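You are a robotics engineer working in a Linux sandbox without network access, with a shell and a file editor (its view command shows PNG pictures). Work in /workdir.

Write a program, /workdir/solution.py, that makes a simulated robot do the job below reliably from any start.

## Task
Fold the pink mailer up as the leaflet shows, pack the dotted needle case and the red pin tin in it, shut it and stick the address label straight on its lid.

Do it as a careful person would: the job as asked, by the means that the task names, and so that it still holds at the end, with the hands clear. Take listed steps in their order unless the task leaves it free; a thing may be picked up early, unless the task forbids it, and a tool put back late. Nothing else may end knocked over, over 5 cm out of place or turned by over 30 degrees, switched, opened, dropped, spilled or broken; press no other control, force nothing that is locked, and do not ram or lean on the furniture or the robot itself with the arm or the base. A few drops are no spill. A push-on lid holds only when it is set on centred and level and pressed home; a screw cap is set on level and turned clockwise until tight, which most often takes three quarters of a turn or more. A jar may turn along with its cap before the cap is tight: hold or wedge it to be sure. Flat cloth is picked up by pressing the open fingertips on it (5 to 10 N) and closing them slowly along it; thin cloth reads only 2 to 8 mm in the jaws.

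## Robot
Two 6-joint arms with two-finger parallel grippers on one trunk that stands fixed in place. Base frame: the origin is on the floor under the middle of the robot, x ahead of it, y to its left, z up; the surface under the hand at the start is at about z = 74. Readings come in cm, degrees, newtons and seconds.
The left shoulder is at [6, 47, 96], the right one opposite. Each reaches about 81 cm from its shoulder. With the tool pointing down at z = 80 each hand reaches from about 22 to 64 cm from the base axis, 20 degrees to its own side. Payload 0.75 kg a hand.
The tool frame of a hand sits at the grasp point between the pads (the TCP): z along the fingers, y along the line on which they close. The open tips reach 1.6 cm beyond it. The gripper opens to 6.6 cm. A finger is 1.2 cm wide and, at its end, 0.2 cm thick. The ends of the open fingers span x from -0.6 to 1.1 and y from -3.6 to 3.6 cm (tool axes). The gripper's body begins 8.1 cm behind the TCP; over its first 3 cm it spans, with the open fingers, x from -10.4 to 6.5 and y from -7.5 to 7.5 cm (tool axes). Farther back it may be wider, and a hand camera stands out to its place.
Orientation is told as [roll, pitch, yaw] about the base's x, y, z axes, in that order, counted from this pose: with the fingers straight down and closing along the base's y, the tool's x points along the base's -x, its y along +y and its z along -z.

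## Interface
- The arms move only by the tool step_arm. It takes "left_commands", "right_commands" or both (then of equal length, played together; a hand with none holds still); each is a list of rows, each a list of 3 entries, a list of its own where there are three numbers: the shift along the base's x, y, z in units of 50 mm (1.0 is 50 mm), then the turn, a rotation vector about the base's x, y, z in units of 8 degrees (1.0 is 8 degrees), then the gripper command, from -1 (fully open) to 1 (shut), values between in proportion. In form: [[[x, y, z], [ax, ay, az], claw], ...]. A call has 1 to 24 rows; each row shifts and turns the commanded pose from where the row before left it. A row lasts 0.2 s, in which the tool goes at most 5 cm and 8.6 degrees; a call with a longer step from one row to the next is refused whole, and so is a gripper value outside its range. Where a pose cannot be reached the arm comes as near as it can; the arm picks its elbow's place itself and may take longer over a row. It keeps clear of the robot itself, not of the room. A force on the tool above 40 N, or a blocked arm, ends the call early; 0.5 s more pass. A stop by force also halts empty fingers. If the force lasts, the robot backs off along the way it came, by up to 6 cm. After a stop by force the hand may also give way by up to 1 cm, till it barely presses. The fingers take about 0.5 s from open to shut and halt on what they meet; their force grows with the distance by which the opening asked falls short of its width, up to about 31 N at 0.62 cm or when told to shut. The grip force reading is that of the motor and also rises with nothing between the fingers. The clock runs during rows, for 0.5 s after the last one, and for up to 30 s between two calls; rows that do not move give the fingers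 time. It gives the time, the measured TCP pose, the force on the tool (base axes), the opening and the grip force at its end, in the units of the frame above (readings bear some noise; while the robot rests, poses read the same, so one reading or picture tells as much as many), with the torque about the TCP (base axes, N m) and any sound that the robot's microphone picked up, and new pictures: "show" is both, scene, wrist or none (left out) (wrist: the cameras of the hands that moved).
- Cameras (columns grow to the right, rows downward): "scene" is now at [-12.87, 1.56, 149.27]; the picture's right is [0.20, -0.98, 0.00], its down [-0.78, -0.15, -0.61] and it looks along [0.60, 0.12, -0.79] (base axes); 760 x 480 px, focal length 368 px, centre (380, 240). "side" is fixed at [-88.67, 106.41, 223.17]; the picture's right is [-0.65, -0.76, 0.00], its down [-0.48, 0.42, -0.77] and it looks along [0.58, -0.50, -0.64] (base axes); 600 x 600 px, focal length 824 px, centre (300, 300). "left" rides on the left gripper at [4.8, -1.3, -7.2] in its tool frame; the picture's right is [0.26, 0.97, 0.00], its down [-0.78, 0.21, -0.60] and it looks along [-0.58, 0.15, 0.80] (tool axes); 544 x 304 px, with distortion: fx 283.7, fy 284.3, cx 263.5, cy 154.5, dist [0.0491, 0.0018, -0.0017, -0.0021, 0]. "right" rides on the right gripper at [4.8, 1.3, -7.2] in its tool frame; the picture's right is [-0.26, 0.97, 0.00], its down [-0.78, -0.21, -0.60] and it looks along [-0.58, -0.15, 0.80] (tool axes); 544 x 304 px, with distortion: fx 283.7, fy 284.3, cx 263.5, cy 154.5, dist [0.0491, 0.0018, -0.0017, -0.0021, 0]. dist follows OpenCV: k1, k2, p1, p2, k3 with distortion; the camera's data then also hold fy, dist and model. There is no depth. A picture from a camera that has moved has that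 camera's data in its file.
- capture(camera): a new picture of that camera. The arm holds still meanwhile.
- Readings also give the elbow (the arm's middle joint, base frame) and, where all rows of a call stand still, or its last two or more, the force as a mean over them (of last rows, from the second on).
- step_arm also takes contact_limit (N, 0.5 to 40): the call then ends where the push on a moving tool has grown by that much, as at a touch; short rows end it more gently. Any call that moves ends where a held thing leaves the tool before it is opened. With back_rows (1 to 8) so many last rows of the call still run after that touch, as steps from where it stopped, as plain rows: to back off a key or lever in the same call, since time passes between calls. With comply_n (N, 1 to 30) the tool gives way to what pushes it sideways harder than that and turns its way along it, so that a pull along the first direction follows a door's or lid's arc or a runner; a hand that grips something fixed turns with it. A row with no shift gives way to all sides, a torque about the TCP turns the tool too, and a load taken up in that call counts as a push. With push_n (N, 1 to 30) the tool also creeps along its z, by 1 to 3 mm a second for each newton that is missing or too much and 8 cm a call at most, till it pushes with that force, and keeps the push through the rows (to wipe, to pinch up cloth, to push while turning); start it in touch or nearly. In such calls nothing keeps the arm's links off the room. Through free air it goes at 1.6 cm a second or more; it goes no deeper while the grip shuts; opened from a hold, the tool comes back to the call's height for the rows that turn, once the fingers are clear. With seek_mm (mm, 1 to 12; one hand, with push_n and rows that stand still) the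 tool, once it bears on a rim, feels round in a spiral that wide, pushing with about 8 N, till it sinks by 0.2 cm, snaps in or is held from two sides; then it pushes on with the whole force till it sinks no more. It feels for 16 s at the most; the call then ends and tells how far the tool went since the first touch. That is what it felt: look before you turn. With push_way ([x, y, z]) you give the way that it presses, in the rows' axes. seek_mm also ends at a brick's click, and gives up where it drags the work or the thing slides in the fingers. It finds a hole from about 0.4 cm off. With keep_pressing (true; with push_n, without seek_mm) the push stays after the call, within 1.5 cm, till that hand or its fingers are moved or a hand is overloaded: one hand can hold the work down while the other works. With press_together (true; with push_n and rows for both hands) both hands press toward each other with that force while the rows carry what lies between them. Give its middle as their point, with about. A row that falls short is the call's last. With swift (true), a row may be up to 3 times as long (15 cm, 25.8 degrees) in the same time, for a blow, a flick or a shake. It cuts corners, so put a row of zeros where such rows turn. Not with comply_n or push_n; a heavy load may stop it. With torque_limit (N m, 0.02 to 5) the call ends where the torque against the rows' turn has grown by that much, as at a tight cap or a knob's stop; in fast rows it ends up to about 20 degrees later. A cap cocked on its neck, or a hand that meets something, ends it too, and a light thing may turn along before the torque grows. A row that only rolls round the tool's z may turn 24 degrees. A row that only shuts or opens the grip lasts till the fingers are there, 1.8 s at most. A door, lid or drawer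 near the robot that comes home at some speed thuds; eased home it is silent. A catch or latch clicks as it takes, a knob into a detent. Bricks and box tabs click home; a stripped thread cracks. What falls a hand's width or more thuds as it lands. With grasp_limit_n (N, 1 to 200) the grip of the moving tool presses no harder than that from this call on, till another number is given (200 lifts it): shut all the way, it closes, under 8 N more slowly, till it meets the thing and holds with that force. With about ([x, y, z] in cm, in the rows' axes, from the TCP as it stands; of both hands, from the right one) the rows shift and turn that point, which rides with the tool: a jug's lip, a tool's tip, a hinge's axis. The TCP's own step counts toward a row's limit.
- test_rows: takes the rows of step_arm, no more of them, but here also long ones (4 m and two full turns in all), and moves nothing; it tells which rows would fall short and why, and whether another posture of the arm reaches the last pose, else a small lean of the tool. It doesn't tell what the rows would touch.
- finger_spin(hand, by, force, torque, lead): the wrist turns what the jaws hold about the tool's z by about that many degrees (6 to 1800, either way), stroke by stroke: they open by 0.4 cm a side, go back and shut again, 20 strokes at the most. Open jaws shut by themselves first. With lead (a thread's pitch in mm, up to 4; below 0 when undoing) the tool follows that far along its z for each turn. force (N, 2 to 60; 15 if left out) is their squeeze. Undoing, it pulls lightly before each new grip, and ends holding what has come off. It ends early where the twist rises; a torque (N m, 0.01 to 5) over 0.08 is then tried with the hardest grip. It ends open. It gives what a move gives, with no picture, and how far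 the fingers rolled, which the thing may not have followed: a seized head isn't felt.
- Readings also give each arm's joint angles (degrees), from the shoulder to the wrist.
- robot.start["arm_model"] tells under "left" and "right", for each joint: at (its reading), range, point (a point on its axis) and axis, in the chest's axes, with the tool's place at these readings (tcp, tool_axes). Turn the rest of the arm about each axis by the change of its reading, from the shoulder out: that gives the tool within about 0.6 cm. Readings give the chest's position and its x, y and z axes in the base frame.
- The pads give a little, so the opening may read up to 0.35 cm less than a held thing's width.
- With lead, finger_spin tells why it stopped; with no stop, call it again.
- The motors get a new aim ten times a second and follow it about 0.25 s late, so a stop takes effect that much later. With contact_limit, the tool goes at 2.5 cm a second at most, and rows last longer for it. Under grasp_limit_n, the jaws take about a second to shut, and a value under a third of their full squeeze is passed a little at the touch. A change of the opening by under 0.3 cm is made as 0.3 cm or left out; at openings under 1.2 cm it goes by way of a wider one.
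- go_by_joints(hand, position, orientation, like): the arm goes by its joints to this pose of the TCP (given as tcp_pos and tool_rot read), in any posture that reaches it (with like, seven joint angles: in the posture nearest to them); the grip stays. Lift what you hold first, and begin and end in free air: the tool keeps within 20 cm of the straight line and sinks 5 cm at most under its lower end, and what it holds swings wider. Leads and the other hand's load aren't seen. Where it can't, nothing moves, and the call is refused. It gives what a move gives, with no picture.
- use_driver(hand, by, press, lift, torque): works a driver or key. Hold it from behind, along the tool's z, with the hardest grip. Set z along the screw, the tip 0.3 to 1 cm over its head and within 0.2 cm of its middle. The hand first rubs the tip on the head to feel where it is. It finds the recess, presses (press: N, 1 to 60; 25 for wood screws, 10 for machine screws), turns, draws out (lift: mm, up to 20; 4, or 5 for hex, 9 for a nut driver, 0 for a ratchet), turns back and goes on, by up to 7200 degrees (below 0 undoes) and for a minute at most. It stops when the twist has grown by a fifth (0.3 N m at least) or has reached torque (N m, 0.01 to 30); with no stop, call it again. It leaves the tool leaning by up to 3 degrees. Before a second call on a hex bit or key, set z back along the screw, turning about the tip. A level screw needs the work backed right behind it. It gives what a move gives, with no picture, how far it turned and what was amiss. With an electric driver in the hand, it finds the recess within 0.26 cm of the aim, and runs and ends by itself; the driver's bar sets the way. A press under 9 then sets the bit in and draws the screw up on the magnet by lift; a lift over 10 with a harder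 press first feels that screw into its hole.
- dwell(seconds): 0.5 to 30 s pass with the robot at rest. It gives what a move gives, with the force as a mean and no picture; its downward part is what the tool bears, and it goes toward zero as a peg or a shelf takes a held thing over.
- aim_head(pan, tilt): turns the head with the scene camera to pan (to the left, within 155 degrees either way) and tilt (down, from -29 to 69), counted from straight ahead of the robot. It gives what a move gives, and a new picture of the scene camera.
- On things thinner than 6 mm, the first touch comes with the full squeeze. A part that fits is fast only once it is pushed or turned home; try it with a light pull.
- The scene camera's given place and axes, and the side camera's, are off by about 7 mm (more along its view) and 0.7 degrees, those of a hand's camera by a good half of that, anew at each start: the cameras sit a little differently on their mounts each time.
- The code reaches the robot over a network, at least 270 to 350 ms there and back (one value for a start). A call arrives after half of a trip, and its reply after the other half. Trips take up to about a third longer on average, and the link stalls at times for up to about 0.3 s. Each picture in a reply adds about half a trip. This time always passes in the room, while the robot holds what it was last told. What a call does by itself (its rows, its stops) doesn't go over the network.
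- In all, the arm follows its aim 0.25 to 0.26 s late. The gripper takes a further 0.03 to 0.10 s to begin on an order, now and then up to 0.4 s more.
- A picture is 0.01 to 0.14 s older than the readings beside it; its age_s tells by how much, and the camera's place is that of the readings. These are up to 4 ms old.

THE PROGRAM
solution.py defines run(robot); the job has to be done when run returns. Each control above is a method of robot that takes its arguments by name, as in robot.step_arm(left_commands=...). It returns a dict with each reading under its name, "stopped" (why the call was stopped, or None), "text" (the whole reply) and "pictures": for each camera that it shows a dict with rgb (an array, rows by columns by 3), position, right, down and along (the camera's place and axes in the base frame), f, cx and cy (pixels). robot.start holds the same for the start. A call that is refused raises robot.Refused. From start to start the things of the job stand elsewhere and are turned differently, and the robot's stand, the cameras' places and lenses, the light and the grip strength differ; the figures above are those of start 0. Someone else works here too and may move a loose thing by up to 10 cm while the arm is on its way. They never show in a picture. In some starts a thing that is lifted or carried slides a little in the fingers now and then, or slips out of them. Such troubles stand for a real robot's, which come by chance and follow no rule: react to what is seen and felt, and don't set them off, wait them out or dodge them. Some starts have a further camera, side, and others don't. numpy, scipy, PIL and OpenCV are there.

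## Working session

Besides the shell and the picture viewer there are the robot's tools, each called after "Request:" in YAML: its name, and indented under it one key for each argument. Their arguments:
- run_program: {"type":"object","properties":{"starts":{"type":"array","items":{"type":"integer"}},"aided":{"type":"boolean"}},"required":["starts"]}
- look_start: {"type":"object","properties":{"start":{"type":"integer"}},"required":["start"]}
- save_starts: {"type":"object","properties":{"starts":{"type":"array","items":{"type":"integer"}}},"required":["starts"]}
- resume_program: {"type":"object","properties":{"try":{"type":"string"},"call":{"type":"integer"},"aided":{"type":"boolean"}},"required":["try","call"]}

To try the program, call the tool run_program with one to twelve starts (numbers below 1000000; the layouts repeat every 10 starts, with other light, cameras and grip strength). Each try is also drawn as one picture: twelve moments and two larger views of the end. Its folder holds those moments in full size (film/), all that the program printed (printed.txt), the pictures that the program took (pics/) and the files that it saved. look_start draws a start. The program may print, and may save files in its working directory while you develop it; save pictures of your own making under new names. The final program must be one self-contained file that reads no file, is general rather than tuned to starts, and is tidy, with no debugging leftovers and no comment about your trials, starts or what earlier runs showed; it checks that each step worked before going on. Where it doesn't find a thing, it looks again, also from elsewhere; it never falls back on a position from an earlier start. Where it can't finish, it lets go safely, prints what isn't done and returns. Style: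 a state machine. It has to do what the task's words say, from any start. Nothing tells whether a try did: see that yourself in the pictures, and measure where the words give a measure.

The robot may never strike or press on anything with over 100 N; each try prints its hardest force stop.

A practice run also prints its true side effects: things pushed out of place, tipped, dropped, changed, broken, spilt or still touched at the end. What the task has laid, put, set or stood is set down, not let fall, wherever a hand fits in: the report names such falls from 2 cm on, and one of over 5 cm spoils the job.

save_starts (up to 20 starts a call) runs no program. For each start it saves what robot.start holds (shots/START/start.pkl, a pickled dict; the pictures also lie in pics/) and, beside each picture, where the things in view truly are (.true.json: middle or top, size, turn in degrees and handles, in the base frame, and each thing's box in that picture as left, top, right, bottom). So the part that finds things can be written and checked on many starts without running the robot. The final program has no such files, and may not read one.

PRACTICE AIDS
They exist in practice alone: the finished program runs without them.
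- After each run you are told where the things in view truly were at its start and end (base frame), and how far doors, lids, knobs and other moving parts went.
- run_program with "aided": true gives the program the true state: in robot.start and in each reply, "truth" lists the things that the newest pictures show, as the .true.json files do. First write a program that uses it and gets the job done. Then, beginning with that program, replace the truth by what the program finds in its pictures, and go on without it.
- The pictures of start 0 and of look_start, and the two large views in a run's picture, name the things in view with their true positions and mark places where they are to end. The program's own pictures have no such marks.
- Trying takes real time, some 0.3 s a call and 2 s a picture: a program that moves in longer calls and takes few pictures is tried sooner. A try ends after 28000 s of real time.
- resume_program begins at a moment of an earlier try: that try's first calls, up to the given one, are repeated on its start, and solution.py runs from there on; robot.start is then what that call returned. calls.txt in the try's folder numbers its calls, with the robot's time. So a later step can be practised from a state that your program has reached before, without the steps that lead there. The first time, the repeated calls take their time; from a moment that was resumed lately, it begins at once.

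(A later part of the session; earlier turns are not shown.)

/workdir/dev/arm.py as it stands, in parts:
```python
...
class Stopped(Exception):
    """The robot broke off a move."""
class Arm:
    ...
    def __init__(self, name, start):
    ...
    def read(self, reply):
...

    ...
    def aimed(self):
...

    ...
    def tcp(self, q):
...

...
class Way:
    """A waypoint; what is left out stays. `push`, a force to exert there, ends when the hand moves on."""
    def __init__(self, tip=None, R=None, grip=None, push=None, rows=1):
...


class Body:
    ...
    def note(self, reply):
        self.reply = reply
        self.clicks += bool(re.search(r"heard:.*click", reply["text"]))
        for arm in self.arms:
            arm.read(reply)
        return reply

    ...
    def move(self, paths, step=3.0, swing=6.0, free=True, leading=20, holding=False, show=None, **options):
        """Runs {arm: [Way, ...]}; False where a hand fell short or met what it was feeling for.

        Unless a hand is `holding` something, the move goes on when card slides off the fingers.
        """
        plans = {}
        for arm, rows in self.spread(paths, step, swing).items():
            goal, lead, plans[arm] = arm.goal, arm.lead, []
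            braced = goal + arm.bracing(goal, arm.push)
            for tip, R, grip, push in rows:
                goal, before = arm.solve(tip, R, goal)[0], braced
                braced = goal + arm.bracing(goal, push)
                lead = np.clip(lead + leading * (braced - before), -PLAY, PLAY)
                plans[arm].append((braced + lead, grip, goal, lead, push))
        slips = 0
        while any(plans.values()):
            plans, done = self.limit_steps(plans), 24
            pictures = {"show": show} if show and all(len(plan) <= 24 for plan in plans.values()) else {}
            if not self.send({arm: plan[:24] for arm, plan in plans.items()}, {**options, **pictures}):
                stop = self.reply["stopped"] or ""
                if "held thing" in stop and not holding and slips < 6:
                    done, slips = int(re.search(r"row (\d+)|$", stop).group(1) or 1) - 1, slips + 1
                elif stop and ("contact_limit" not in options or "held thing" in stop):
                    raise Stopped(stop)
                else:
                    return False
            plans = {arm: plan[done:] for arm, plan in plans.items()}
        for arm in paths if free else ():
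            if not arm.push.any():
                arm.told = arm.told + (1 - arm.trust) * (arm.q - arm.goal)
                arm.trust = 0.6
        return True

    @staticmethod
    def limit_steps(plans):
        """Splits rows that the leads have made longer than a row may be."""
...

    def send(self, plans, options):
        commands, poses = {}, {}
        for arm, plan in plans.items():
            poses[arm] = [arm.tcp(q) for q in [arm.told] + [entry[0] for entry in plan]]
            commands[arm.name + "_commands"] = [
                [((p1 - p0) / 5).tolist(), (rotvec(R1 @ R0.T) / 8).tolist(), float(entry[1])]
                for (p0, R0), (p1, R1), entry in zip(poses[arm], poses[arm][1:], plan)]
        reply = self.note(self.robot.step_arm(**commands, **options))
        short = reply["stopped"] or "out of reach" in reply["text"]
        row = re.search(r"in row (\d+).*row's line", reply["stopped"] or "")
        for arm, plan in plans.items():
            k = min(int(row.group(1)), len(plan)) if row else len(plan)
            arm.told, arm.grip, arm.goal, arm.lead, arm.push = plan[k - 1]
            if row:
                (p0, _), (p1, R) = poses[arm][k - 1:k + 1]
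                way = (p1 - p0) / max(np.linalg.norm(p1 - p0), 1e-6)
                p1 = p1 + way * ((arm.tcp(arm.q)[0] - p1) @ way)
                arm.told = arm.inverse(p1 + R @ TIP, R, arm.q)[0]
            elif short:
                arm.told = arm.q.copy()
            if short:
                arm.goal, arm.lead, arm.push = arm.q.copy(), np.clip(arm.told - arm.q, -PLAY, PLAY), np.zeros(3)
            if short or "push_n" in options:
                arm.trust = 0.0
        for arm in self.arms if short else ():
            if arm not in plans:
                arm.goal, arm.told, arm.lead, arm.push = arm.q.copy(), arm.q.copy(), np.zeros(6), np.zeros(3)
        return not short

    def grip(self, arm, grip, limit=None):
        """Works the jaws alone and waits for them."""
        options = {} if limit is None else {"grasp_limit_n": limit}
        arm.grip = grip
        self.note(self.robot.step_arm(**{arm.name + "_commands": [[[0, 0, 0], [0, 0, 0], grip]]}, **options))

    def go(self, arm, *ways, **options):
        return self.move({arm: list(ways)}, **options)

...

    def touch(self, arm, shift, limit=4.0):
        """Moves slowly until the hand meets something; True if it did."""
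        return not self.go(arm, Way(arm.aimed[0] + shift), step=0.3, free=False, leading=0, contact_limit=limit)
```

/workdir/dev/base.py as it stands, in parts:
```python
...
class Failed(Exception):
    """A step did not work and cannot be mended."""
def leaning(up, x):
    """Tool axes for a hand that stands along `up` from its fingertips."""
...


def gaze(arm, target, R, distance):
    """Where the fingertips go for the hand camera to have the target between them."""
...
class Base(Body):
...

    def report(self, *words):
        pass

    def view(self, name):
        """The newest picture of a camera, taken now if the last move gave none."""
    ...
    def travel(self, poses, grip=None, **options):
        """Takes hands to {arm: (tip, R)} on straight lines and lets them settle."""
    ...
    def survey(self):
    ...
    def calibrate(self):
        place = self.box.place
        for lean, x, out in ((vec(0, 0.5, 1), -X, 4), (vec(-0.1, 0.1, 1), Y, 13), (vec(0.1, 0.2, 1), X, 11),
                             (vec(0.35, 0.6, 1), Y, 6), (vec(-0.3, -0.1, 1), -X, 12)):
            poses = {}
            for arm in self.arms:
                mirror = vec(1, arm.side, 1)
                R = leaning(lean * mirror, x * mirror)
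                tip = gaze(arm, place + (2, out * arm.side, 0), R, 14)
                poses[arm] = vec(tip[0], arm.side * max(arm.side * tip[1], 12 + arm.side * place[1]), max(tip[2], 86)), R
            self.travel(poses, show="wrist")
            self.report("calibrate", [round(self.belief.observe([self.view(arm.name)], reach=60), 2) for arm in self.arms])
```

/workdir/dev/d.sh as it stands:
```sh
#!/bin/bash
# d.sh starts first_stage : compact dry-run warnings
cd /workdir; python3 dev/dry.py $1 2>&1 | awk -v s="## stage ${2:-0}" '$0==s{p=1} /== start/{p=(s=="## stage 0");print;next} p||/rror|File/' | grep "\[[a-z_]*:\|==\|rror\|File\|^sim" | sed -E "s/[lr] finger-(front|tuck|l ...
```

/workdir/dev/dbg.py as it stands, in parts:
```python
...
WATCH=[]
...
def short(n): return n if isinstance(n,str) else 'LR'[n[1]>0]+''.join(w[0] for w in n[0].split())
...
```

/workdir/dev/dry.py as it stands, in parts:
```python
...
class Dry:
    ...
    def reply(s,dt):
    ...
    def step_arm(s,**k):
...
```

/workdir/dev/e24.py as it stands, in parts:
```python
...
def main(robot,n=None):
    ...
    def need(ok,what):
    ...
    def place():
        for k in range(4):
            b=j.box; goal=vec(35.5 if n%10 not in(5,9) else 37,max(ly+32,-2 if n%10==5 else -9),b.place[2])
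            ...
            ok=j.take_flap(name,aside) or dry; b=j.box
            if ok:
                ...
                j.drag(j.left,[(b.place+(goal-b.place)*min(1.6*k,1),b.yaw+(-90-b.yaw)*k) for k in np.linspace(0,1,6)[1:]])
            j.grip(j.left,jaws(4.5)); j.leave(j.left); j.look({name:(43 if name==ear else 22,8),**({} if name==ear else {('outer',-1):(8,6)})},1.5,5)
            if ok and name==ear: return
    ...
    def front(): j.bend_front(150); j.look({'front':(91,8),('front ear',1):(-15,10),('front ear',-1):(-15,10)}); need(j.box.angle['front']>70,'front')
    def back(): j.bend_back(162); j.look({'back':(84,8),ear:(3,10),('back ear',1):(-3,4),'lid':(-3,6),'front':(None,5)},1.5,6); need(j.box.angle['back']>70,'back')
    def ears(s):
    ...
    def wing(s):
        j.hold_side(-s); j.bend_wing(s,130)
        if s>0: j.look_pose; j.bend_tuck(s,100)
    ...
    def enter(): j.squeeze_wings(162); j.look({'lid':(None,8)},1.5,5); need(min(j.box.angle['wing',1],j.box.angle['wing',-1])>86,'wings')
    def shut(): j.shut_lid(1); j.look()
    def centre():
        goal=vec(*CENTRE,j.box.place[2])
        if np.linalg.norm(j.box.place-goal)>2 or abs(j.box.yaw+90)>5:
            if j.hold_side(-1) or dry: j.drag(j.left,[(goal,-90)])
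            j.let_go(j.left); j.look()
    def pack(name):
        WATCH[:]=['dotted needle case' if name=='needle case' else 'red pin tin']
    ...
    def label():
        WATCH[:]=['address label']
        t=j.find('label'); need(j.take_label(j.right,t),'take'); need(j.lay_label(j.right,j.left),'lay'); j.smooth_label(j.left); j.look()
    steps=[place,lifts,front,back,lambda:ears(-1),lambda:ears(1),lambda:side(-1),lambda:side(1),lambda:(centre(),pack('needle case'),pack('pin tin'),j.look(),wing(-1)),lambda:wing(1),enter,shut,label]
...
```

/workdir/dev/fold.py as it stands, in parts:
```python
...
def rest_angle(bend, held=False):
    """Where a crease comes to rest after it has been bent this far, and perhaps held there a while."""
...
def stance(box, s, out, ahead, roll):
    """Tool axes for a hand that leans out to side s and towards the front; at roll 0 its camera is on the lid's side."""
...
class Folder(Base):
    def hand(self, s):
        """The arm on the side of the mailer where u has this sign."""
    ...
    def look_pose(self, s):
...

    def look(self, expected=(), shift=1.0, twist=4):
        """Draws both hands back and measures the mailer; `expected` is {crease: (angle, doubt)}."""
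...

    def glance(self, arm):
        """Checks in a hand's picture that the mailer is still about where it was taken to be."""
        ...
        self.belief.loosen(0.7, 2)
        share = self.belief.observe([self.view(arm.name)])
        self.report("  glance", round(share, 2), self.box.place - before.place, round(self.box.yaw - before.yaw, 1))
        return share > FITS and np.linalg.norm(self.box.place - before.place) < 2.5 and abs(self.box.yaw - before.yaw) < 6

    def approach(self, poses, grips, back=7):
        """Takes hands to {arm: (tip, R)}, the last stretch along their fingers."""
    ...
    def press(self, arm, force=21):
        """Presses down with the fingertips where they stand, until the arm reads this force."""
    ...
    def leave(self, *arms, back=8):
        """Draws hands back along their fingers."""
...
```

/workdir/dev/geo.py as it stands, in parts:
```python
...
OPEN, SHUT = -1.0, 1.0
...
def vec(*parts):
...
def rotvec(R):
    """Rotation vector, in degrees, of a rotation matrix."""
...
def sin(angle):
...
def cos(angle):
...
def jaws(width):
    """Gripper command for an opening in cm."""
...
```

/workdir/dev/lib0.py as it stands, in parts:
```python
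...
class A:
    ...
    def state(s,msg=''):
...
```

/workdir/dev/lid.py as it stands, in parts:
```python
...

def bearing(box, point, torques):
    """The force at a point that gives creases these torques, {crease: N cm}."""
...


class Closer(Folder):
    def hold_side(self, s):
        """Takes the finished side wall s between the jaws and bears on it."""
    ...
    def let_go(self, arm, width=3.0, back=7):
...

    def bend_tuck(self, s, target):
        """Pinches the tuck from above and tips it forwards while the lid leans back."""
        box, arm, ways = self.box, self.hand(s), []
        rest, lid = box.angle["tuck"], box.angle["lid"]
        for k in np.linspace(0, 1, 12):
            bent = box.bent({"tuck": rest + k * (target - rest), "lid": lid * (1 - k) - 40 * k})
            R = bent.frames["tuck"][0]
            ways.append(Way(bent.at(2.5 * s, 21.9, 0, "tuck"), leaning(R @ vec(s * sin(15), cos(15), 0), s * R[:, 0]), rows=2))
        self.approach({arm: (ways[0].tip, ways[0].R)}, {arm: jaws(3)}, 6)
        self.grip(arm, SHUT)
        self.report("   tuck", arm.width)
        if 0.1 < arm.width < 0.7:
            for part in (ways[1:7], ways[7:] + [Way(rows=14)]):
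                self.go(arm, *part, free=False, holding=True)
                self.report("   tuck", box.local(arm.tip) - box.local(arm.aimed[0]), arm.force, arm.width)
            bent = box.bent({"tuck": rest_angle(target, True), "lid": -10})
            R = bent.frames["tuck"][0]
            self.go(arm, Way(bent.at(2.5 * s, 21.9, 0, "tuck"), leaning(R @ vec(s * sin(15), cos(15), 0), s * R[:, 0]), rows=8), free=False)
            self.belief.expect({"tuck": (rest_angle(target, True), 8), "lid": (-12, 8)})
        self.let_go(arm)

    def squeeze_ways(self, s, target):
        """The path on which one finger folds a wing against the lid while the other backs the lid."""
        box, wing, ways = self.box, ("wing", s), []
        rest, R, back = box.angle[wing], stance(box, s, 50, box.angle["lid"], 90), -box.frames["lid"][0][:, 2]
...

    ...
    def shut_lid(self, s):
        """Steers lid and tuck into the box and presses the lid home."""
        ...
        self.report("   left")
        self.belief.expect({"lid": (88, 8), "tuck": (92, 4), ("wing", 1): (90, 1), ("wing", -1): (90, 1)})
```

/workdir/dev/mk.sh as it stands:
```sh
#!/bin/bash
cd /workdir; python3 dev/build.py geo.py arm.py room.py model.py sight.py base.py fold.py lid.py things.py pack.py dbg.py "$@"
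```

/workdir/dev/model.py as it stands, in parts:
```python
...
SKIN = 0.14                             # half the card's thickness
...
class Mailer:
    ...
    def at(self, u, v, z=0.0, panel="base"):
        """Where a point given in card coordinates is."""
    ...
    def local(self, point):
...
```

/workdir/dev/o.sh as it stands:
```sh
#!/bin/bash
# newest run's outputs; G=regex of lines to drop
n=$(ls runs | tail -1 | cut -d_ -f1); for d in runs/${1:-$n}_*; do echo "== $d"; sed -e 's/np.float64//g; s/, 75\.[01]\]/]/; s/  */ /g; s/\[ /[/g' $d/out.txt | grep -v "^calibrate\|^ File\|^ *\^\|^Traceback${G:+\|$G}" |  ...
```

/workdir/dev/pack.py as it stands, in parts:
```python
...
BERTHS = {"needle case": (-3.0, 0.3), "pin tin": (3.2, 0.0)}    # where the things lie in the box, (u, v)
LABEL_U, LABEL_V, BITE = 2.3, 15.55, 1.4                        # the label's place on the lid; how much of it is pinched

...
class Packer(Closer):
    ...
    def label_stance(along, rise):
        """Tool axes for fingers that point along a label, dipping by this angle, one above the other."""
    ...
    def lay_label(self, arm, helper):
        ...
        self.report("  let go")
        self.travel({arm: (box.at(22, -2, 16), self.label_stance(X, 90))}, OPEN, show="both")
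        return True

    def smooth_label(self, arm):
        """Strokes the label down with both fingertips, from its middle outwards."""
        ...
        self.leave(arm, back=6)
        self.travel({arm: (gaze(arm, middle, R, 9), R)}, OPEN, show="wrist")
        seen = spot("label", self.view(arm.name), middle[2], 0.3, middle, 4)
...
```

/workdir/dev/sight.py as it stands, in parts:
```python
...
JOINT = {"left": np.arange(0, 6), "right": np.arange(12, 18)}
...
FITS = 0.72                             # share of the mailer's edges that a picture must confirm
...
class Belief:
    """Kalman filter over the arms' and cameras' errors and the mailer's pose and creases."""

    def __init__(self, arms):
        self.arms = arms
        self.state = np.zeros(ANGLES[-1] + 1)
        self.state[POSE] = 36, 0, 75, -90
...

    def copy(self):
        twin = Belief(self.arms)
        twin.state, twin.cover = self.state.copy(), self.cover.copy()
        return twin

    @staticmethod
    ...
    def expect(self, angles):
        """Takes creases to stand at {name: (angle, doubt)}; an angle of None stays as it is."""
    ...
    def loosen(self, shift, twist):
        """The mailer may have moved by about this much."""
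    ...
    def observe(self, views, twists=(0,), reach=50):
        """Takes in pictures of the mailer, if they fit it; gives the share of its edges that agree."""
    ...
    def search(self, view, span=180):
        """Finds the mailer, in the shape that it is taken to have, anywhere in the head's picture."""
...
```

```bash
cd /workdir/dev; python3 - <<'E'
s=open('arm.py').read()
old=s[s.index("        slips = 0\n"):s.index("        for arm in paths if free else ():")]
new='''        slips = 0
        idle = {arm: (arm.told, arm.grip, arm.goal, arm.lead, arm.push) for arm in self.arms if arm not in plans}
        while any(plans.values()):
            plans = self.limit_steps(plans)
            pictures = {"show": show} if show and all(len(plan) <= 24 for plan in plans.values()) else {}
            if self.send({arm: plan[:24] for arm, plan in plans.items()}, {**options, **pictures}):
                plans = {arm: plan[24:] for arm, plan in plans.items()}
                continue
            stop = self.reply["stopped"] or ""
            if "held thing" not in stop or holding or slips > 5:
                if stop:
                    raise Stopped(stop)
                return False
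            # The stop has taken the preload off both hands: the idle one gets it back first.
            done, slips = int(re.search(r"row (\\d+)|$", stop).group(1) or 1) - 1, slips + 1
            plans = {arm: [(arm.told, arm.grip, arm.goal, arm.lead, arm.push)] * 2 * (arm not in idle) + plan[done:]
                     for arm, plan in plans.items() if arm not in idle}
            plans.update({arm: [entry] * max(map(len, plans.values())) for arm, entry in idle.items() if "push_n" not in options})
'''
s=s.replace(old,new).replace(" * 2 * (arm not in idle) + plan"," * 2 + plan")
s=s[:s.index("\n    def touch(")]
s=s.replace('''False where a hand fell short or met what it was feeling for.''','''False where a hand fell short.''')
old=s[s.index("        row = re.search(r\"in row"):s.index("        return not short")]
new='''        for arm, plan in plans.items():
            arm.told, arm.grip, arm.goal, arm.lead, arm.push = plan[min(row, len(plan)) - 1]
            if "push_n" in options:
                arm.trust = 0.0
        for arm in self.arms if short else ():
            arm.goal, arm.told, arm.lead, arm.push, arm.trust = arm.q.copy(), arm.q.copy(), np.zeros(6), np.zeros(3), 0.0
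'''
s=s.replace(old,'''        row = int(re.search(r"in row (\\d+)|$", reply["stopped"] or "").group(1) or 24)
'''+new)
open('/workdir/tmp/arm_new.py','w').write(s)
E
diff arm.py ../tmp/arm_new.py; cd ..; cat runs/*/out.txt | grep -h "^   !" | sed -E 's/^ *! [0-9]+ //; s/[0-9]+(\.[0-9]+)?/N/g' | sort | uniq -c | sort -rn | head -30 | cut -c1-260
```

```text
163c163
<         """Runs {arm: [Way, ...]}; False where a hand fell short or met what it was feeling for.
---
>         """Runs {arm: [Way, ...]}; False where a hand fell short.
176a177
>         idle = {arm: (arm.told, arm.grip, arm.goal, arm.lead, arm.push) for arm in self.arms if arm not in plans}
178c179
<             plans, done = self.limit_steps(plans), 24
---
>             plans = self.limit_steps(plans)
180,184c181,186
<             if not self.send({arm: plan[:24] for arm, plan in plans.items()}, {**options, **pictures}):
<                 stop = self.reply["stopped"] or ""
<                 if "held thing" in stop and not holding and slips < 6:
<                     done, slips = int(re.search(r"row (\d+)|$", stop).group(1) or 1) - 1, slips + 1
<                 elif stop and ("contact_limit" not in options or "held thing" in stop):
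---
>             if self.send({arm: plan[:24] for arm, plan in plans.items()}, {**options, **pictures}):
>                 plans = {arm: plan[24:] for arm, plan in plans.items()}
>                 continue
>             stop = self.reply["stopped"] or ""
>             if "held thing" not in stop or holding or slips > 5:
>                 if stop:
186,188c188,193
<                 else:
<                     return False
<             plans = {arm: plan[done:] for arm, plan in plans.items()}
---
>                 return False
>             # The stop has taken the preload off both hands: the idle one gets it back first.
>             done, slips = int(re.search(r"row (\d+)|$", stop).group(1) or 1) - 1, slips + 1
>             plans = {arm: [(arm.told, arm.grip, arm.goal, arm.lead, arm.push)] * 2 + plan[done:]
>                      for arm, plan in plans.items() if arm not in idle}
>             plans.update({arm: [entry] * max(map(len, plans.values())) for arm, entry in idle.items() if "push_n" not in options})
219c224
<         row = re.search(r"in row (\d+).*row's line", reply["stopped"] or "")
---
>         row = int(re.search(r"in row (\d+)|$", reply["stopped"] or "").group(1) or 24)
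221,232c226,227
<             k = min(int(row.group(1)), len(plan)) if row else len(plan)
<             arm.told, arm.grip, arm.goal, arm.lead, arm.push = plan[k - 1]
<             if row:
<                 (p0, _), (p1, R) = poses[arm][k - 1:k + 1]
<                 way = (p1 - p0) / max(np.linalg.norm(p1 - p0), 1e-6)
<                 p1 = p1 + way * ((arm.tcp(arm.q)[0] - p1) @ way)
<                 arm.told = arm.inverse(p1 + R @ TIP, R, arm.q)[0]
<             elif short:
<                 arm.told = arm.q.copy()
<             if short:
<                 arm.goal, arm.lead, arm.push = arm.q.copy(), np.clip(arm.told - arm.q, -PLAY, PLAY), np.zeros(3)
<             if short or "push_n" in options:
---
>             arm.told, arm.grip, arm.goal, arm.lead, arm.push = plan[min(row, len(plan)) - 1]
>             if "push_n" in options:
235,236c230
<             if arm not in plans:
<                 arm.goal, arm.told, arm.lead, arm.push = arm.q.copy(), arm.q.copy(), np.zeros(6), np.zeros(3)
---
>             arm.goal, arm.told, arm.lead, arm.push, arm.trust = arm.q.copy(), arm.q.copy(), np.zeros(6), np.zeros(3), 0.0
254,258d247
< 
<     def touch(self, arm, shift, limit=4.0):
<         """Moves slowly until the hand meets something; True if it did."""
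<         return not self.go(arm, Way(arm.aimed[0] + shift), step=0.3, free=False, leading=0, contact_limit=limit)
< 
     49    ! left_still pressing with: N
     25 stops so far: N, the hardest at N N
     16    ! stopped in row N (left hand): the force on the tool changed by as much as was asked; the commanded pose now lies on the row's line, as far along as the tool got
     13    ! stopped in row N (right hand): the force on the tool changed by as much as was asked; the commanded pose now lies on the row's line, as far along as the tool got
     10 left hand out of reach, approached as far as the arm can: row N (row N: the arm would meet the robot's body; short by N cm and N degrees)
      9 stopped in row N (left hand): the force on the tool passed its limit at N N (the readings are from after the stop); the commanded pose is now the measured one
      9    ! stops so far: N, the hardest at N N
      8 stopped in row N (right hand): the force on the tool passed its limit at N N (the readings are from after the stop); the commanded pose is now the measured one
      8 left hand out of reach, approached as far as the arm can: row N (row N: joint N at its end (N is at the shoulder); short by N cm and N degrees)
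      7 right hand out of reach, approached as far as the arm can: row N (row N: the arm would meet the robot's body; short by N cm and N degrees)
      6 stopped in row N (left hand): the held thing left the tool; the commanded pose is now the measured one
      4 stopped in row N (right hand): the held thing left the tool; the commanded pose is now the measured one
      3 heard: click
      3    ! right hand out of reach, approached as far as the arm can: row N (row N: joint N at its end (N is at the shoulder); short by N cm and N degrees)
      2 stopped in row N (right hand): the force on the tool passed its limit at N N (the readings are from after the stop) (hand on the other arm); the commanded pose is now the measured one
      2    ! right hand out of reach, approached as far as the arm can: row N (row N: the arm would meet the robot's body; short by N cm and N degrees)
      1 right hand out of reach, approached as far as the arm can: row N (row N: joint N at its end (N is at the shoulder); short by N cm and N degrees)
      1 left hand out of reach, approached as far as the arm can: row N (row N: the arm is stretched; short by N cm and N degrees)
      1    ! stopped in row N (right hand): the force on the tool passed its limit at N N (the readings are from after the stop); the commanded pose is now the measured one
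```

```bash
cd /workdir/dev; cp ../tmp/arm_new.py arm.py; python3 - <<'E'
s=open('arm.py').read()
old=s[s.index("        slips = 0\n"):s.index("        for arm in paths if free else ():")]
new='''        idle = {arm: (arm.told, arm.grip, arm.goal, arm.lead, arm.push) for arm in self.arms if arm not in plans}
        slips = 0
        while any(plans.values()):
            plans = self.limit_steps(plans)
            pictures = {"show": show} if show and all(len(plan) <= 24 for plan in plans.values()) else {}
            done = self.send({arm: plan[:24] for arm, plan in plans.items()}, {**options, **pictures})
            plans, stop = {arm: plan[done:] for arm, plan in plans.items()}, self.reply["stopped"]
            if stop and ("held thing" not in stop or holding or slips > 5):
                raise Stopped(stop)
            if stop:
                # The stop has taken the preload off both hands, so the idle one gets it back first.
                slips += 1
                plans = {arm: [(arm.told, arm.grip, arm.goal, arm.lead, arm.push)] * 2 + plan
                         for arm, plan in plans.items() if arm not in idle}
                rows = max(map(len, plans.values()))
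                plans.update({arm: [entry] * rows for arm, entry in idle.items() if "push_n" not in options})
'''
s=s.replace(old,new)
s=s.replace('''                arm.trust = 0.6
        return True
''','''                arm.trust = 0.6
''').replace("Runs {arm: [Way, ...]}; False where a hand fell short.","Runs {arm: [Way, ...]}.")
old=s[s.index("    def send("):s.index("    def grip(")]
new='''    def send(self, plans, options):
        """Plays up to 24 rows; gives how many of them were finished."""
        commands = {}
        for arm, plan in plans.items():
            poses = [arm.tcp(q) for q in [arm.told] + [entry[0] for entry in plan]]
            commands[arm.name + "_commands"] = [
                [((p1 - p0) / 5).tolist(), (rotvec(R1 @ R0.T) / 8).tolist(), float(entry[1])]
                for (p0, R0), (p1, R1), entry in zip(poses, poses[1:], plan)]
        reply = self.note(self.robot.step_arm(**commands, **options))
        row = int(re.search(r"in row (\\d+)|$", reply["stopped"]).group(1) or 1) if reply["stopped"] else 25
        for arm, plan in plans.items():
            arm.told, arm.grip, arm.goal, arm.lead, arm.push = plan[min(row, len(plan)) - 1]
            arm.trust *= "push_n" not in options
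        for arm in self.arms:
            if reply["stopped"] or arm.name + " hand out of reach" in reply["text"]:
                arm.goal, arm.told, arm.lead, arm.push, arm.trust = arm.q.copy(), arm.q.copy(), np.zeros(6), np.zeros(3), 0.0
        return row - 1

'''
s=s.replace(old,new)
s=s.replace("        return self.move({arm: list(ways)}, **options)","        self.move({arm: list(ways)}, **options)")
open('arm.py','w').write(s)
for f in ('base.py','fold.py'):
    s=open(f).read(); s=s.replace("return self.move(","self.move("); open(f,'w').write(s)

s=open('fold.py').read()
old=s[s.index("    def look(self"):s.index("    def glance(")]
new='''    def look(self, *outcomes, shift=1.0, twist=4):
        """Draws both hands back and measures the mailer; each outcome is a guess, {crease: (angle, doubt)}."""
        for attempt in range(3):
            if attempt:
                self.belief.expect(outcomes[0] if outcomes else {})
                self.survey()
            self.travel({self.hand(s): self.look_pose(s) for s in (-1, 1)}, OPEN, show="wrist", grasp_limit_n=200)
            views, best, share = [self.view(arm.name) for arm in self.arms], None, 0.0
            for outcome in outcomes or [{}]:
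                trial = self.belief.copy()
                trial.expect(outcome)
                trial.loosen(shift, twist)
                found = trial.observe(views, (0, -9, 9), 70)
                self.report("  guess", round(found, 2))
                if found > share:
                    best, share = trial, found
                if share > 0.93:
                    break
            if share > FITS:
                self.adopt(best)
                self.report("look", round(share, 2))
                return
        raise Failed("the mailer cannot be made out")

'''
s=s.replace(old,new)
s=s.replace('''        share = self.belief.observe([self.view(arm.name)])
''','''        share = self.belief.observe([self.view(arm.name)])
        self.adopt(self.belief)
''')
open('fold.py','w').write(s)

s=open('sight.py').read()
s=s.replace('''            for arm in self.arms:
                arm.offset = self.state[JOINT[arm.name]]
''','')
s=s.replace('''    def __init__(self, arms):
        self.arms = arms
''','''    def __init__(self):
''')
s=s.replace('''        twin = Belief(self.arms)
        twin.state, twin.cover = self.state.copy(), self.cover.copy()
        return twin
''','''        return copy.deepcopy(self)
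''')
open('sight.py','w').write(s)
s=open('base.py').read()
s=s.replace("Belief(self.arms)","Belief()")
s=s.replace('''    def report(self''','''    def adopt(self, belief):
        self.belief = belief
        for arm in self.arms:
            arm.offset = belief.state[JOINT[arm.name]].copy()

    def report(self''')
s=s.replace('''reach=60), 2) for arm in self.arms])
''','''reach=60), 2) for arm in self.arms])
            self.adopt(self.belief)
''')
open('base.py','w').write(s)

s=open('lid.py').read()
s=s[:s.index("def bearing")]+s[s.index("class Closer"):]
old=s[s.index("    def bend_tuck("):s.index("    def squeeze_ways(")]
new='''    def bend_tuck(self, s, target):
        """Pinches the tuck and tips it forwards while the lid leans back."""
        box, arm = self.box, self.hand(s)
        lid, tuck = box.angle["lid"], box.angle["tuck"]

        def pinch(lid, tuck, **more):
            bent = box.bent({"lid": lid, "tuck": tuck})
            R = bent.frames["tuck"][0]
            return Way(bent.at(2.5 * s, 21.9, 0, "tuck"), leaning(R @ vec(s * sin(15), cos(15), 0), s * R[:, 0]), **more)

        first = min(tuck, 60 - lid)
        ways = [pinch(lid * (1 - k) - 40 * k, first + k * (target - first), rows=2) for k in np.linspace(0, 1, 12)]
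        self.approach({arm: (pinch(lid, tuck).tip, ways[0].R)}, {arm: jaws(3 + 0.1 * (tuck - first))}, 6 - 0.06 * (tuck - first))
        self.grip(arm, SHUT)
        self.report("   tuck", arm.width)
        if 0.1 < arm.width < 0.7:
            for part in (ways[1:7], ways[7:] + [Way(rows=14)]):
                self.go(arm, *part, free=False, holding=True)
                self.report("   tuck", box.local(arm.tip) - box.local(arm.aimed[0]), arm.force, arm.width)
            self.go(arm, pinch(-10, rest_angle(target, True), rows=8), free=False)
            self.belief.expect({"tuck": (rest_angle(target, True), 8), "lid": (-12, 8)})
        self.let_go(arm)

'''
s=s.replace(old,new)
s=s.replace('''        self.belief.expect({"lid": (88, 8), "tuck": (92, 4), ("wing", 1): (90, 1), ("wing", -1): (90, 1)})
''','''        self.belief.expect({("wing", 1): (90, 1), ("wing", -1): (90, 1)})
        self.look({"lid": (88, 5), "tuck": (92, 2)}, {"lid": (52, 8), "tuck": (43, 10)}, shift=1.5, twist=5)
''')
open('lid.py','w').write(s)

s=open('pack.py').read()
s=s.replace("2.3, 15.55, 1.4 ","2.3, 15.55, 1.2 ")
s=s.replace('''        self.travel({arm: (box.at(22, -2, 16), self.label_stance(X, 90))}, OPEN, show="both")
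''','''        self.travel({arm: (box.at(15, -2, 14), self.label_stance(X, 90))})
''')
old=s[s.index("    def smooth_label"):s.index("        self.travel({arm: (gaze(arm, middle, R, 9), R)}")]
new='''    def smooth_label(self, arm, holder):
        """Strokes the label down from its far end to its near one while the other hand holds the box."""
        box = self.box
        middle, R = box.at(LABEL_U, LABEL_V, -SKIN, "lid"), stance(box, -1, 22, 0, 90)
        self.approach({holder: (box.at(8.1, 0, 5.8), stance(box, 1, 33, 0, -90))}, {holder: SHUT}, 4)
        self.press(holder, 20)
        for aside in (0, -2, 2):
            start = middle + (aside + 0.4) * box.u + 3.2 * box.v + 0.3 * Z
            self.go(arm, Way(push=np.zeros(3)), Way(arm.aimed[0] * (1, 1, 0) + (middle[2] + 2) * Z, grip=SHUT, rows=2),
                    Way(start + 1.7 * Z, R, rows=3), Way(start, rows=3))
            self.go(arm, Way(rows=4), Way(start - 6.4 * box.v, rows=13), Way(), free=False, push_n=4, push_way=[0, 0, -1])
            self.report("  stroked", box.local(arm.tip), arm.force)
        self.leave(arm, holder, back=7)
'''
s=s.replace(old,new)
s=s.replace("self.travel({arm: (gaze(arm, middle, R, 9), R)}, OPEN, show=\"wrist\")","self.travel({arm: (gaze(arm, middle, R, 9), R), holder: self.look_pose(1)}, OPEN, show=\"wrist\")")
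open('pack.py','w').write(s)

import re
s=open('e24.py').read()
s=s.replace("},1.5,5)","},shift=1.5,twist=5)").replace("},1.5,6)","},shift=1.5,twist=6)").replace("j.smooth_label(j.left)","j.smooth_label(j.left,j.right)")
s=s.replace("def shut(): j.shut_lid(1); j.look()","""def shut():
        WATCH[:]=[]
        for k in range(2):
            j.shut_lid(1)
            if j.box.angle['lid']>80: return
            j.hold_side(-1); j.bend_tuck(1,100); j.let_go(j.left); j.look()
        need(0,'shut')""").replace("        j.hold_side(-s); j.bend_wing","        WATCH[:]=[]; j.hold_side(-s); j.bend_wing")
open('e24.py','w').write(s)
E
grep -n "belief.arms\|Belief(" *.py | grep -v "^e[0-9]"; cd ..; dev/mk.sh e24.py; dev/d.sh 6,2 8;  dev/mk.sh e24.py runs/044_start6/ck8_138.pkl
```

```text
base.py:21:        self.belief = Belief()
== start 6
    [take_label:1636] r plate 0.3 rail@0
    [smooth_label:1692] hands 0.4 @2
sim time 839 calls 319
== start 2
    [take_label:1636] r plate -0.1 rail@1
    [insist:320] r plate 0.1 rail@3
    [smooth_label:1692] hands 0.4 @2
sim time 862 calls 327
```

```bash
cd /workdir; sed -i 's/stance(box, 1, 33, 0, -90))}/stance(box, 1, 40, 0, -90))}/' dev/pack.py; dev/mk.sh e24.py; dev/d.sh 6 12; dev/mk.sh e24.py runs/044_start6/ck8_138.pkl
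```

```text
== start 6
    [take_label:1636] r plate 0.3 rail@0
sim time 840 calls 319
```

Request:
resume_program:
  try: "044_start6"
  call: 138
  aided: true

```text
start 6: the program ran to its end; ended at 538 s after 27 calls; force stops 0; side effects: none; picture: runs/053_start6/film.png
truly, at the start (base frame, cm): pink mailer middle [29.6, -3.6, 75.0], turned -91.0 degrees; dotted needle case middle [46.8, 23.9, 75.7], turned -99.0 degrees; pink mailer inside top [30.0, -3.6, 75.2], turned -91.0 degrees; red pin tin middle [29.1, 20.5, 75.7], turned -108.0 degrees; address label middle [36.5, -32.8, 82.4], turned -91.0 degrees; pink mailer right outer wall middle [29.4, -14.7, 75.0], turned to 0.0 degrees (shut 90.0, open 0.0); pink mailer right back ear middle [37.1, -14.0, 75.0], turned to 0.0 degrees (shut 90.0, open 0.0); pink mailer right wall top middle [29.3, -17.8, 75.0], turned to -0.0 degrees (shut 90.0, open 0.0); pink mailer right inner wall middle [29.2, -20.8, 75.0], turned to -0.0 degrees (shut 90.0, open 0.0); pink mailer back wall middle [37.5, -3.8, 75.0], turned to -0.0 degrees (shut 90.0, open 0.0); black project board middle [36.6, -3.7, 74.4], turned -91.0 degrees; pink mailer right front ear middle [21.6, -13.6, 75.0], turned to -0.0 degrees (shut 90.0, open 0.0); pink mailer right lid wing middle [45.1, -13.1, 75.0], turned to 0.0 degrees (shut 90.0, open 0.0); pink mailer left inner wall middle [30.0, 13.6, 75.0], turned to -0.0 degrees (shut 90.0, open 0.0); pink mailer left wall top middle [30.0, 10.6, 75.0], turned to -0.0 degrees (shut 90.0, open 0.0); pink mailer left outer wall middle [29.9, 7.5, 75.0], turned to 0.0 degrees (shut 90.0, open 0.0)
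truly, at the end (base frame, cm): pink mailer middle [34.5, -2.9, 75.0], turned -91.0 degrees; dotted needle case middle [34.6, 1.7, 76.0], turned -178.0 degrees; pink mailer inside top [34.9, -2.9, 75.2], turned -91.0 degrees; red pin tin middle [35.5, -4.8, 76.0], turned -158.0 degrees; address label middle [36.5, -32.8, 82.4], turned -91.0 degrees; pink mailer left lid wing middle [40.1, 6.2, 85.6], turned to 0.6 degrees (shut 90.0, open 0.0); pink mailer left wall top middle [34.7, 5.1, 80.6], turned to 80.2 degrees (shut 90.0, open 0.0); pink mailer left outer wall middle [34.7, 5.4, 77.8], turned to 89.6 degrees (shut 90.0, open 0.0); pink mailer left inner wall middle [34.7, 4.7, 78.0], turned to 99.0 degrees (shut 90.0, open 0.0); pink mailer lid middle [39.9, -3.0, 85.5], turned to -1.2 degrees (shut 90.0, open 0.0); pink mailer tuck flap middle [40.1, -3.0, 92.9], turned to -0.1 degrees (shut 90.0, open 0.0); pink mailer front wall middle [29.3, -2.8, 77.8], turned to 89.3 degrees (shut 90.0, open 0.0); pink mailer back wall middle [39.7, -3.0, 77.8], turned to 89.3 degrees (shut 90.0, open 0.0); label feeder middle [41.1, -32.9, 78.6], turned -91.0 degrees; black project board middle [36.7, -3.8, 74.4], turned -91.0 degrees; pink mailer right wall top middle [34.4, -10.9, 80.6], turned to 81.2 degrees (shut 90.0, open 0.0)
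truly, parts that move: pink mailer right outer wall turns from 90 (shut) to 0 (open) degrees: 0 at the start, 0 to 89.6 on the way, 89.5 at the end; pink mailer right back ear turns from 90 (shut) to 0 (open) degrees: 0 at the start, 0 to 89.4 on the way, 89.4 at the end; pink mailer right wall top turns from 90 (shut) to 0 (open) degrees: -0 at the start, -0 to 81.2 on the way, 81.2 at the end; pink mailer right inner wall turns from 90 (shut) to 0 (open) degrees: -0 at the start, -0 to 99.5 on the way, 98 at the end; pink mailer back wall turns from 90 (shut) to 0 (open) degrees: -0 at the start, -0 to 89.3 on the way, 89.3 at the end; pink mailer right front ear turns from 90 (shut) to 0 (open) degrees: -0 at the start, -0 to 89.4 on the way, 89.4 at the end; pink mailer right lid wing turns from 90 (shut) to 0 (open) degrees: 0 at the start, 0 to 0.6 on the way, 0.6 at the end; pink mailer left inner wall turns from 90 (shut) to 0 (open) degrees: -0 at the start, -0 to 99 on the way, 99 at the end
```

```bash
cd /workdir; cat > dev/v.sh <<'E'
#!/bin/bash
cd /workdir; dev/o.sh $1 | sed -E 's/ (L|R)(BE|FE|IW|OW|WT)=[0-9]+//g; s/.(Ro|Rr|Ri|Rfe|Rbe|Lo|Lr|Li|Lfe|Lbe).: [0-9]+,? ?//g; s/array\(//g; s/[()]//g'
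E
chmod +x dev/v.sh; G="press \[\|guess\| wing \[\| tuck \[" dev/v.sh
```

```text
== runs/053_start6
model restored 8 138 460.0 460.0
## stage 8
 find needle case [47.37, 23.56, 75. ], 81.5, 0.07, 1.0 | [46.8, 23.9, 75.7] uvz[-25.59 12.25 0.8 ] yaw-10/0 M[35.0, -1.9]-89
 inspect needle case [47.17, 23.56, 74.97], 81.4, 0.05, 1.0 | [46.8, 23.9, 75.7] uvz[-25.59 12.25 0.8 ] yaw-10/0 M[35.0, -1.9]-89
 near [47.21, 23.53, 75. ], 80.6, 0.03, 0.56 | [46.8, 23.9, 75.7] uvz[-25.59 12.25 0.8 ] yaw-10/0 M[35.0, -1.9]-89
 picked 5.1 [-0.1 -0. -0.11] [-1.1 1.9 3.5] | [46.8, 23.9, 75.7] uvz[-25.59 12.25 0.8 ] yaw-10/0 M[35.0, -1.9]-89
 held 5.1 [35.63, 0.82, 82.06], 3.3, 0.02, 0.44 [35.53 0.77 82.05] | [35.3, 1.0, 82.7] uvz[-2.89 0.35 7.8 ] yaw-89/1 M[35.0, -1.9]-89
 down [-3.01 0.05 0.26] [0. -2.2 7.3] 5.1 | [35.1, 1.1, 76.0] uvz[-2.62 0.51 1.1 ] yaw-87/0 M[34.5, -1.5]-92
 lies [35.37, 1.06, 75.02], 1.7, 0.04, 0.47 [-3.19 0.14 -0.12] | [35.1, 1.4, 76.0] uvz[-2.52 0.51 1.1 ] yaw-87/0 M[34.5, -1.1]-92
 find pin tin [29.16, 21.27, 75. ], -47.7, 0.05, 1.0 | [28.8, 21.7, 75.7] uvz[-22.59 -6.49 0.8 ] yaw-4/0 M[34.5, -1.1]-92
 inspect pin tin [29.02, 21.37, 74.45], 53.8, 0.11, 1.0 | [28.8, 21.7, 75.7] uvz[-22.59 -6.49 0.8 ] yaw-4/0 M[34.5, -1.1]-92
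 near [29.12, 21.45, 74.82], -21.5, 0.01, 1.0 | [28.8, 21.7, 75.7] uvz[-22.59 -6.49 0.8 ] yaw-4/0 M[34.5, -1.1]-92
 picked 4.8 [0.03 0.27 -0.08] [-0.2 -0.4 0.7] | [28.7, 21.8, 75.7] uvz[-22.68 -6.6 0.8 ] yaw-4/0 M[34.5, -1.1]-92
 held 4.8 [35.28, -5.48, 81.69], 58.8, 0.08, 0.86 [35.47 -5.46 81.75] | [35.0, -5.2, 82.2] uvz[4.08 0.64 7.3 ] yaw-63/1 M[34.5, -1.1]-92
 down [3.45 0.74 1.4 ] [-2.8 7.1 18. ] 4.8 | [35.6, -5.3, 77.0] uvz[3.44 1.18 2.1 ] yaw-62/1 M[34.6, -1.8, 76.1]-93
 lies None None | [35.5, -4.8, 76.0] uvz[1.88 1.03 1.1 ] yaw-67/0 M[34.5, -2.9]-91
EXC Failed'stow' ['main', 1830, '<lambda>', 1828, 'pack', 1824, 'need', 1769]
real 124
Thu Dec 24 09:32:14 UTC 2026
```

```bash
cd /workdir; P=runs/053_start6/pics; ls $P | grep png | tr '\n' ' '; python3 dev/mont.py 3 0.8 $(ls $P/*_left.png | tail -8 | sed -n '3,8p')
```

```text
182_left.png 182_right.png 184_scene.png 185_left.png 186_left.png 191_left.png 195_left.png 199_scene.png 200_left.png 201_left.png 206_left.png 210_left.png (1632, 608)
```

View /workdir/tmp/a.png

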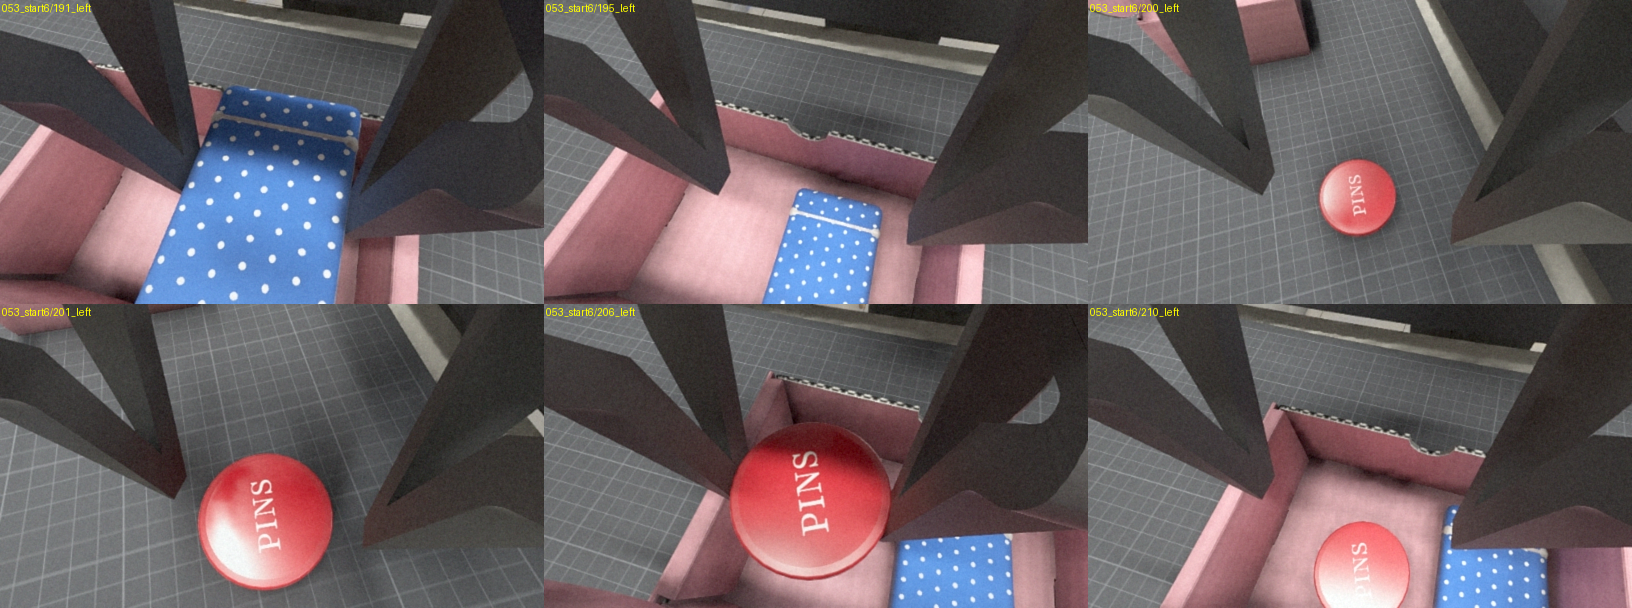

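```bash
cd /workdir; python3 - <<'E'
from PIL import Image; import numpy as np
im=np.array(Image.open('runs/053_start6/pics/210_left.png').convert('RGB').rotate(180)).astype(float)
import cv2; im=cv2.GaussianBlur(im,(0,0),1)
for n,(x,y) in dict(top=(272,225),left=(232,265),right=(316,265),mid=(250,280),bot=(265,298),floor=(260,200),floor2=(215,280),wall=(270,145),wall2=(165,230),rim=(130,215),shade=(415,280)).items(): p=im[y,x]; print(n,p.round(),(p[0]/p[1]).round(2),(p[0]/p[2]).round(2))
E
```

```text
top [251.  91.  98.] 2.75 2.57
left [253. 182. 178.] 1.39 1.42
right [251. 133. 136.] 1.89 1.85
mid [250. 227. 224.] 1.1 1.11
bot [250. 253. 251.] 0.99 1.0
floor [208. 154. 159.] 1.35 1.31
floor2 [199. 146. 150.] 1.36 1.33
wall [109.  55.  59.] 1.98 1.83
wall2 [148.  83.  90.] 1.79 1.65
rim [249. 193. 198.] 1.29 1.26
shade [ 83. 135. 220.] 0.61 0.38
```

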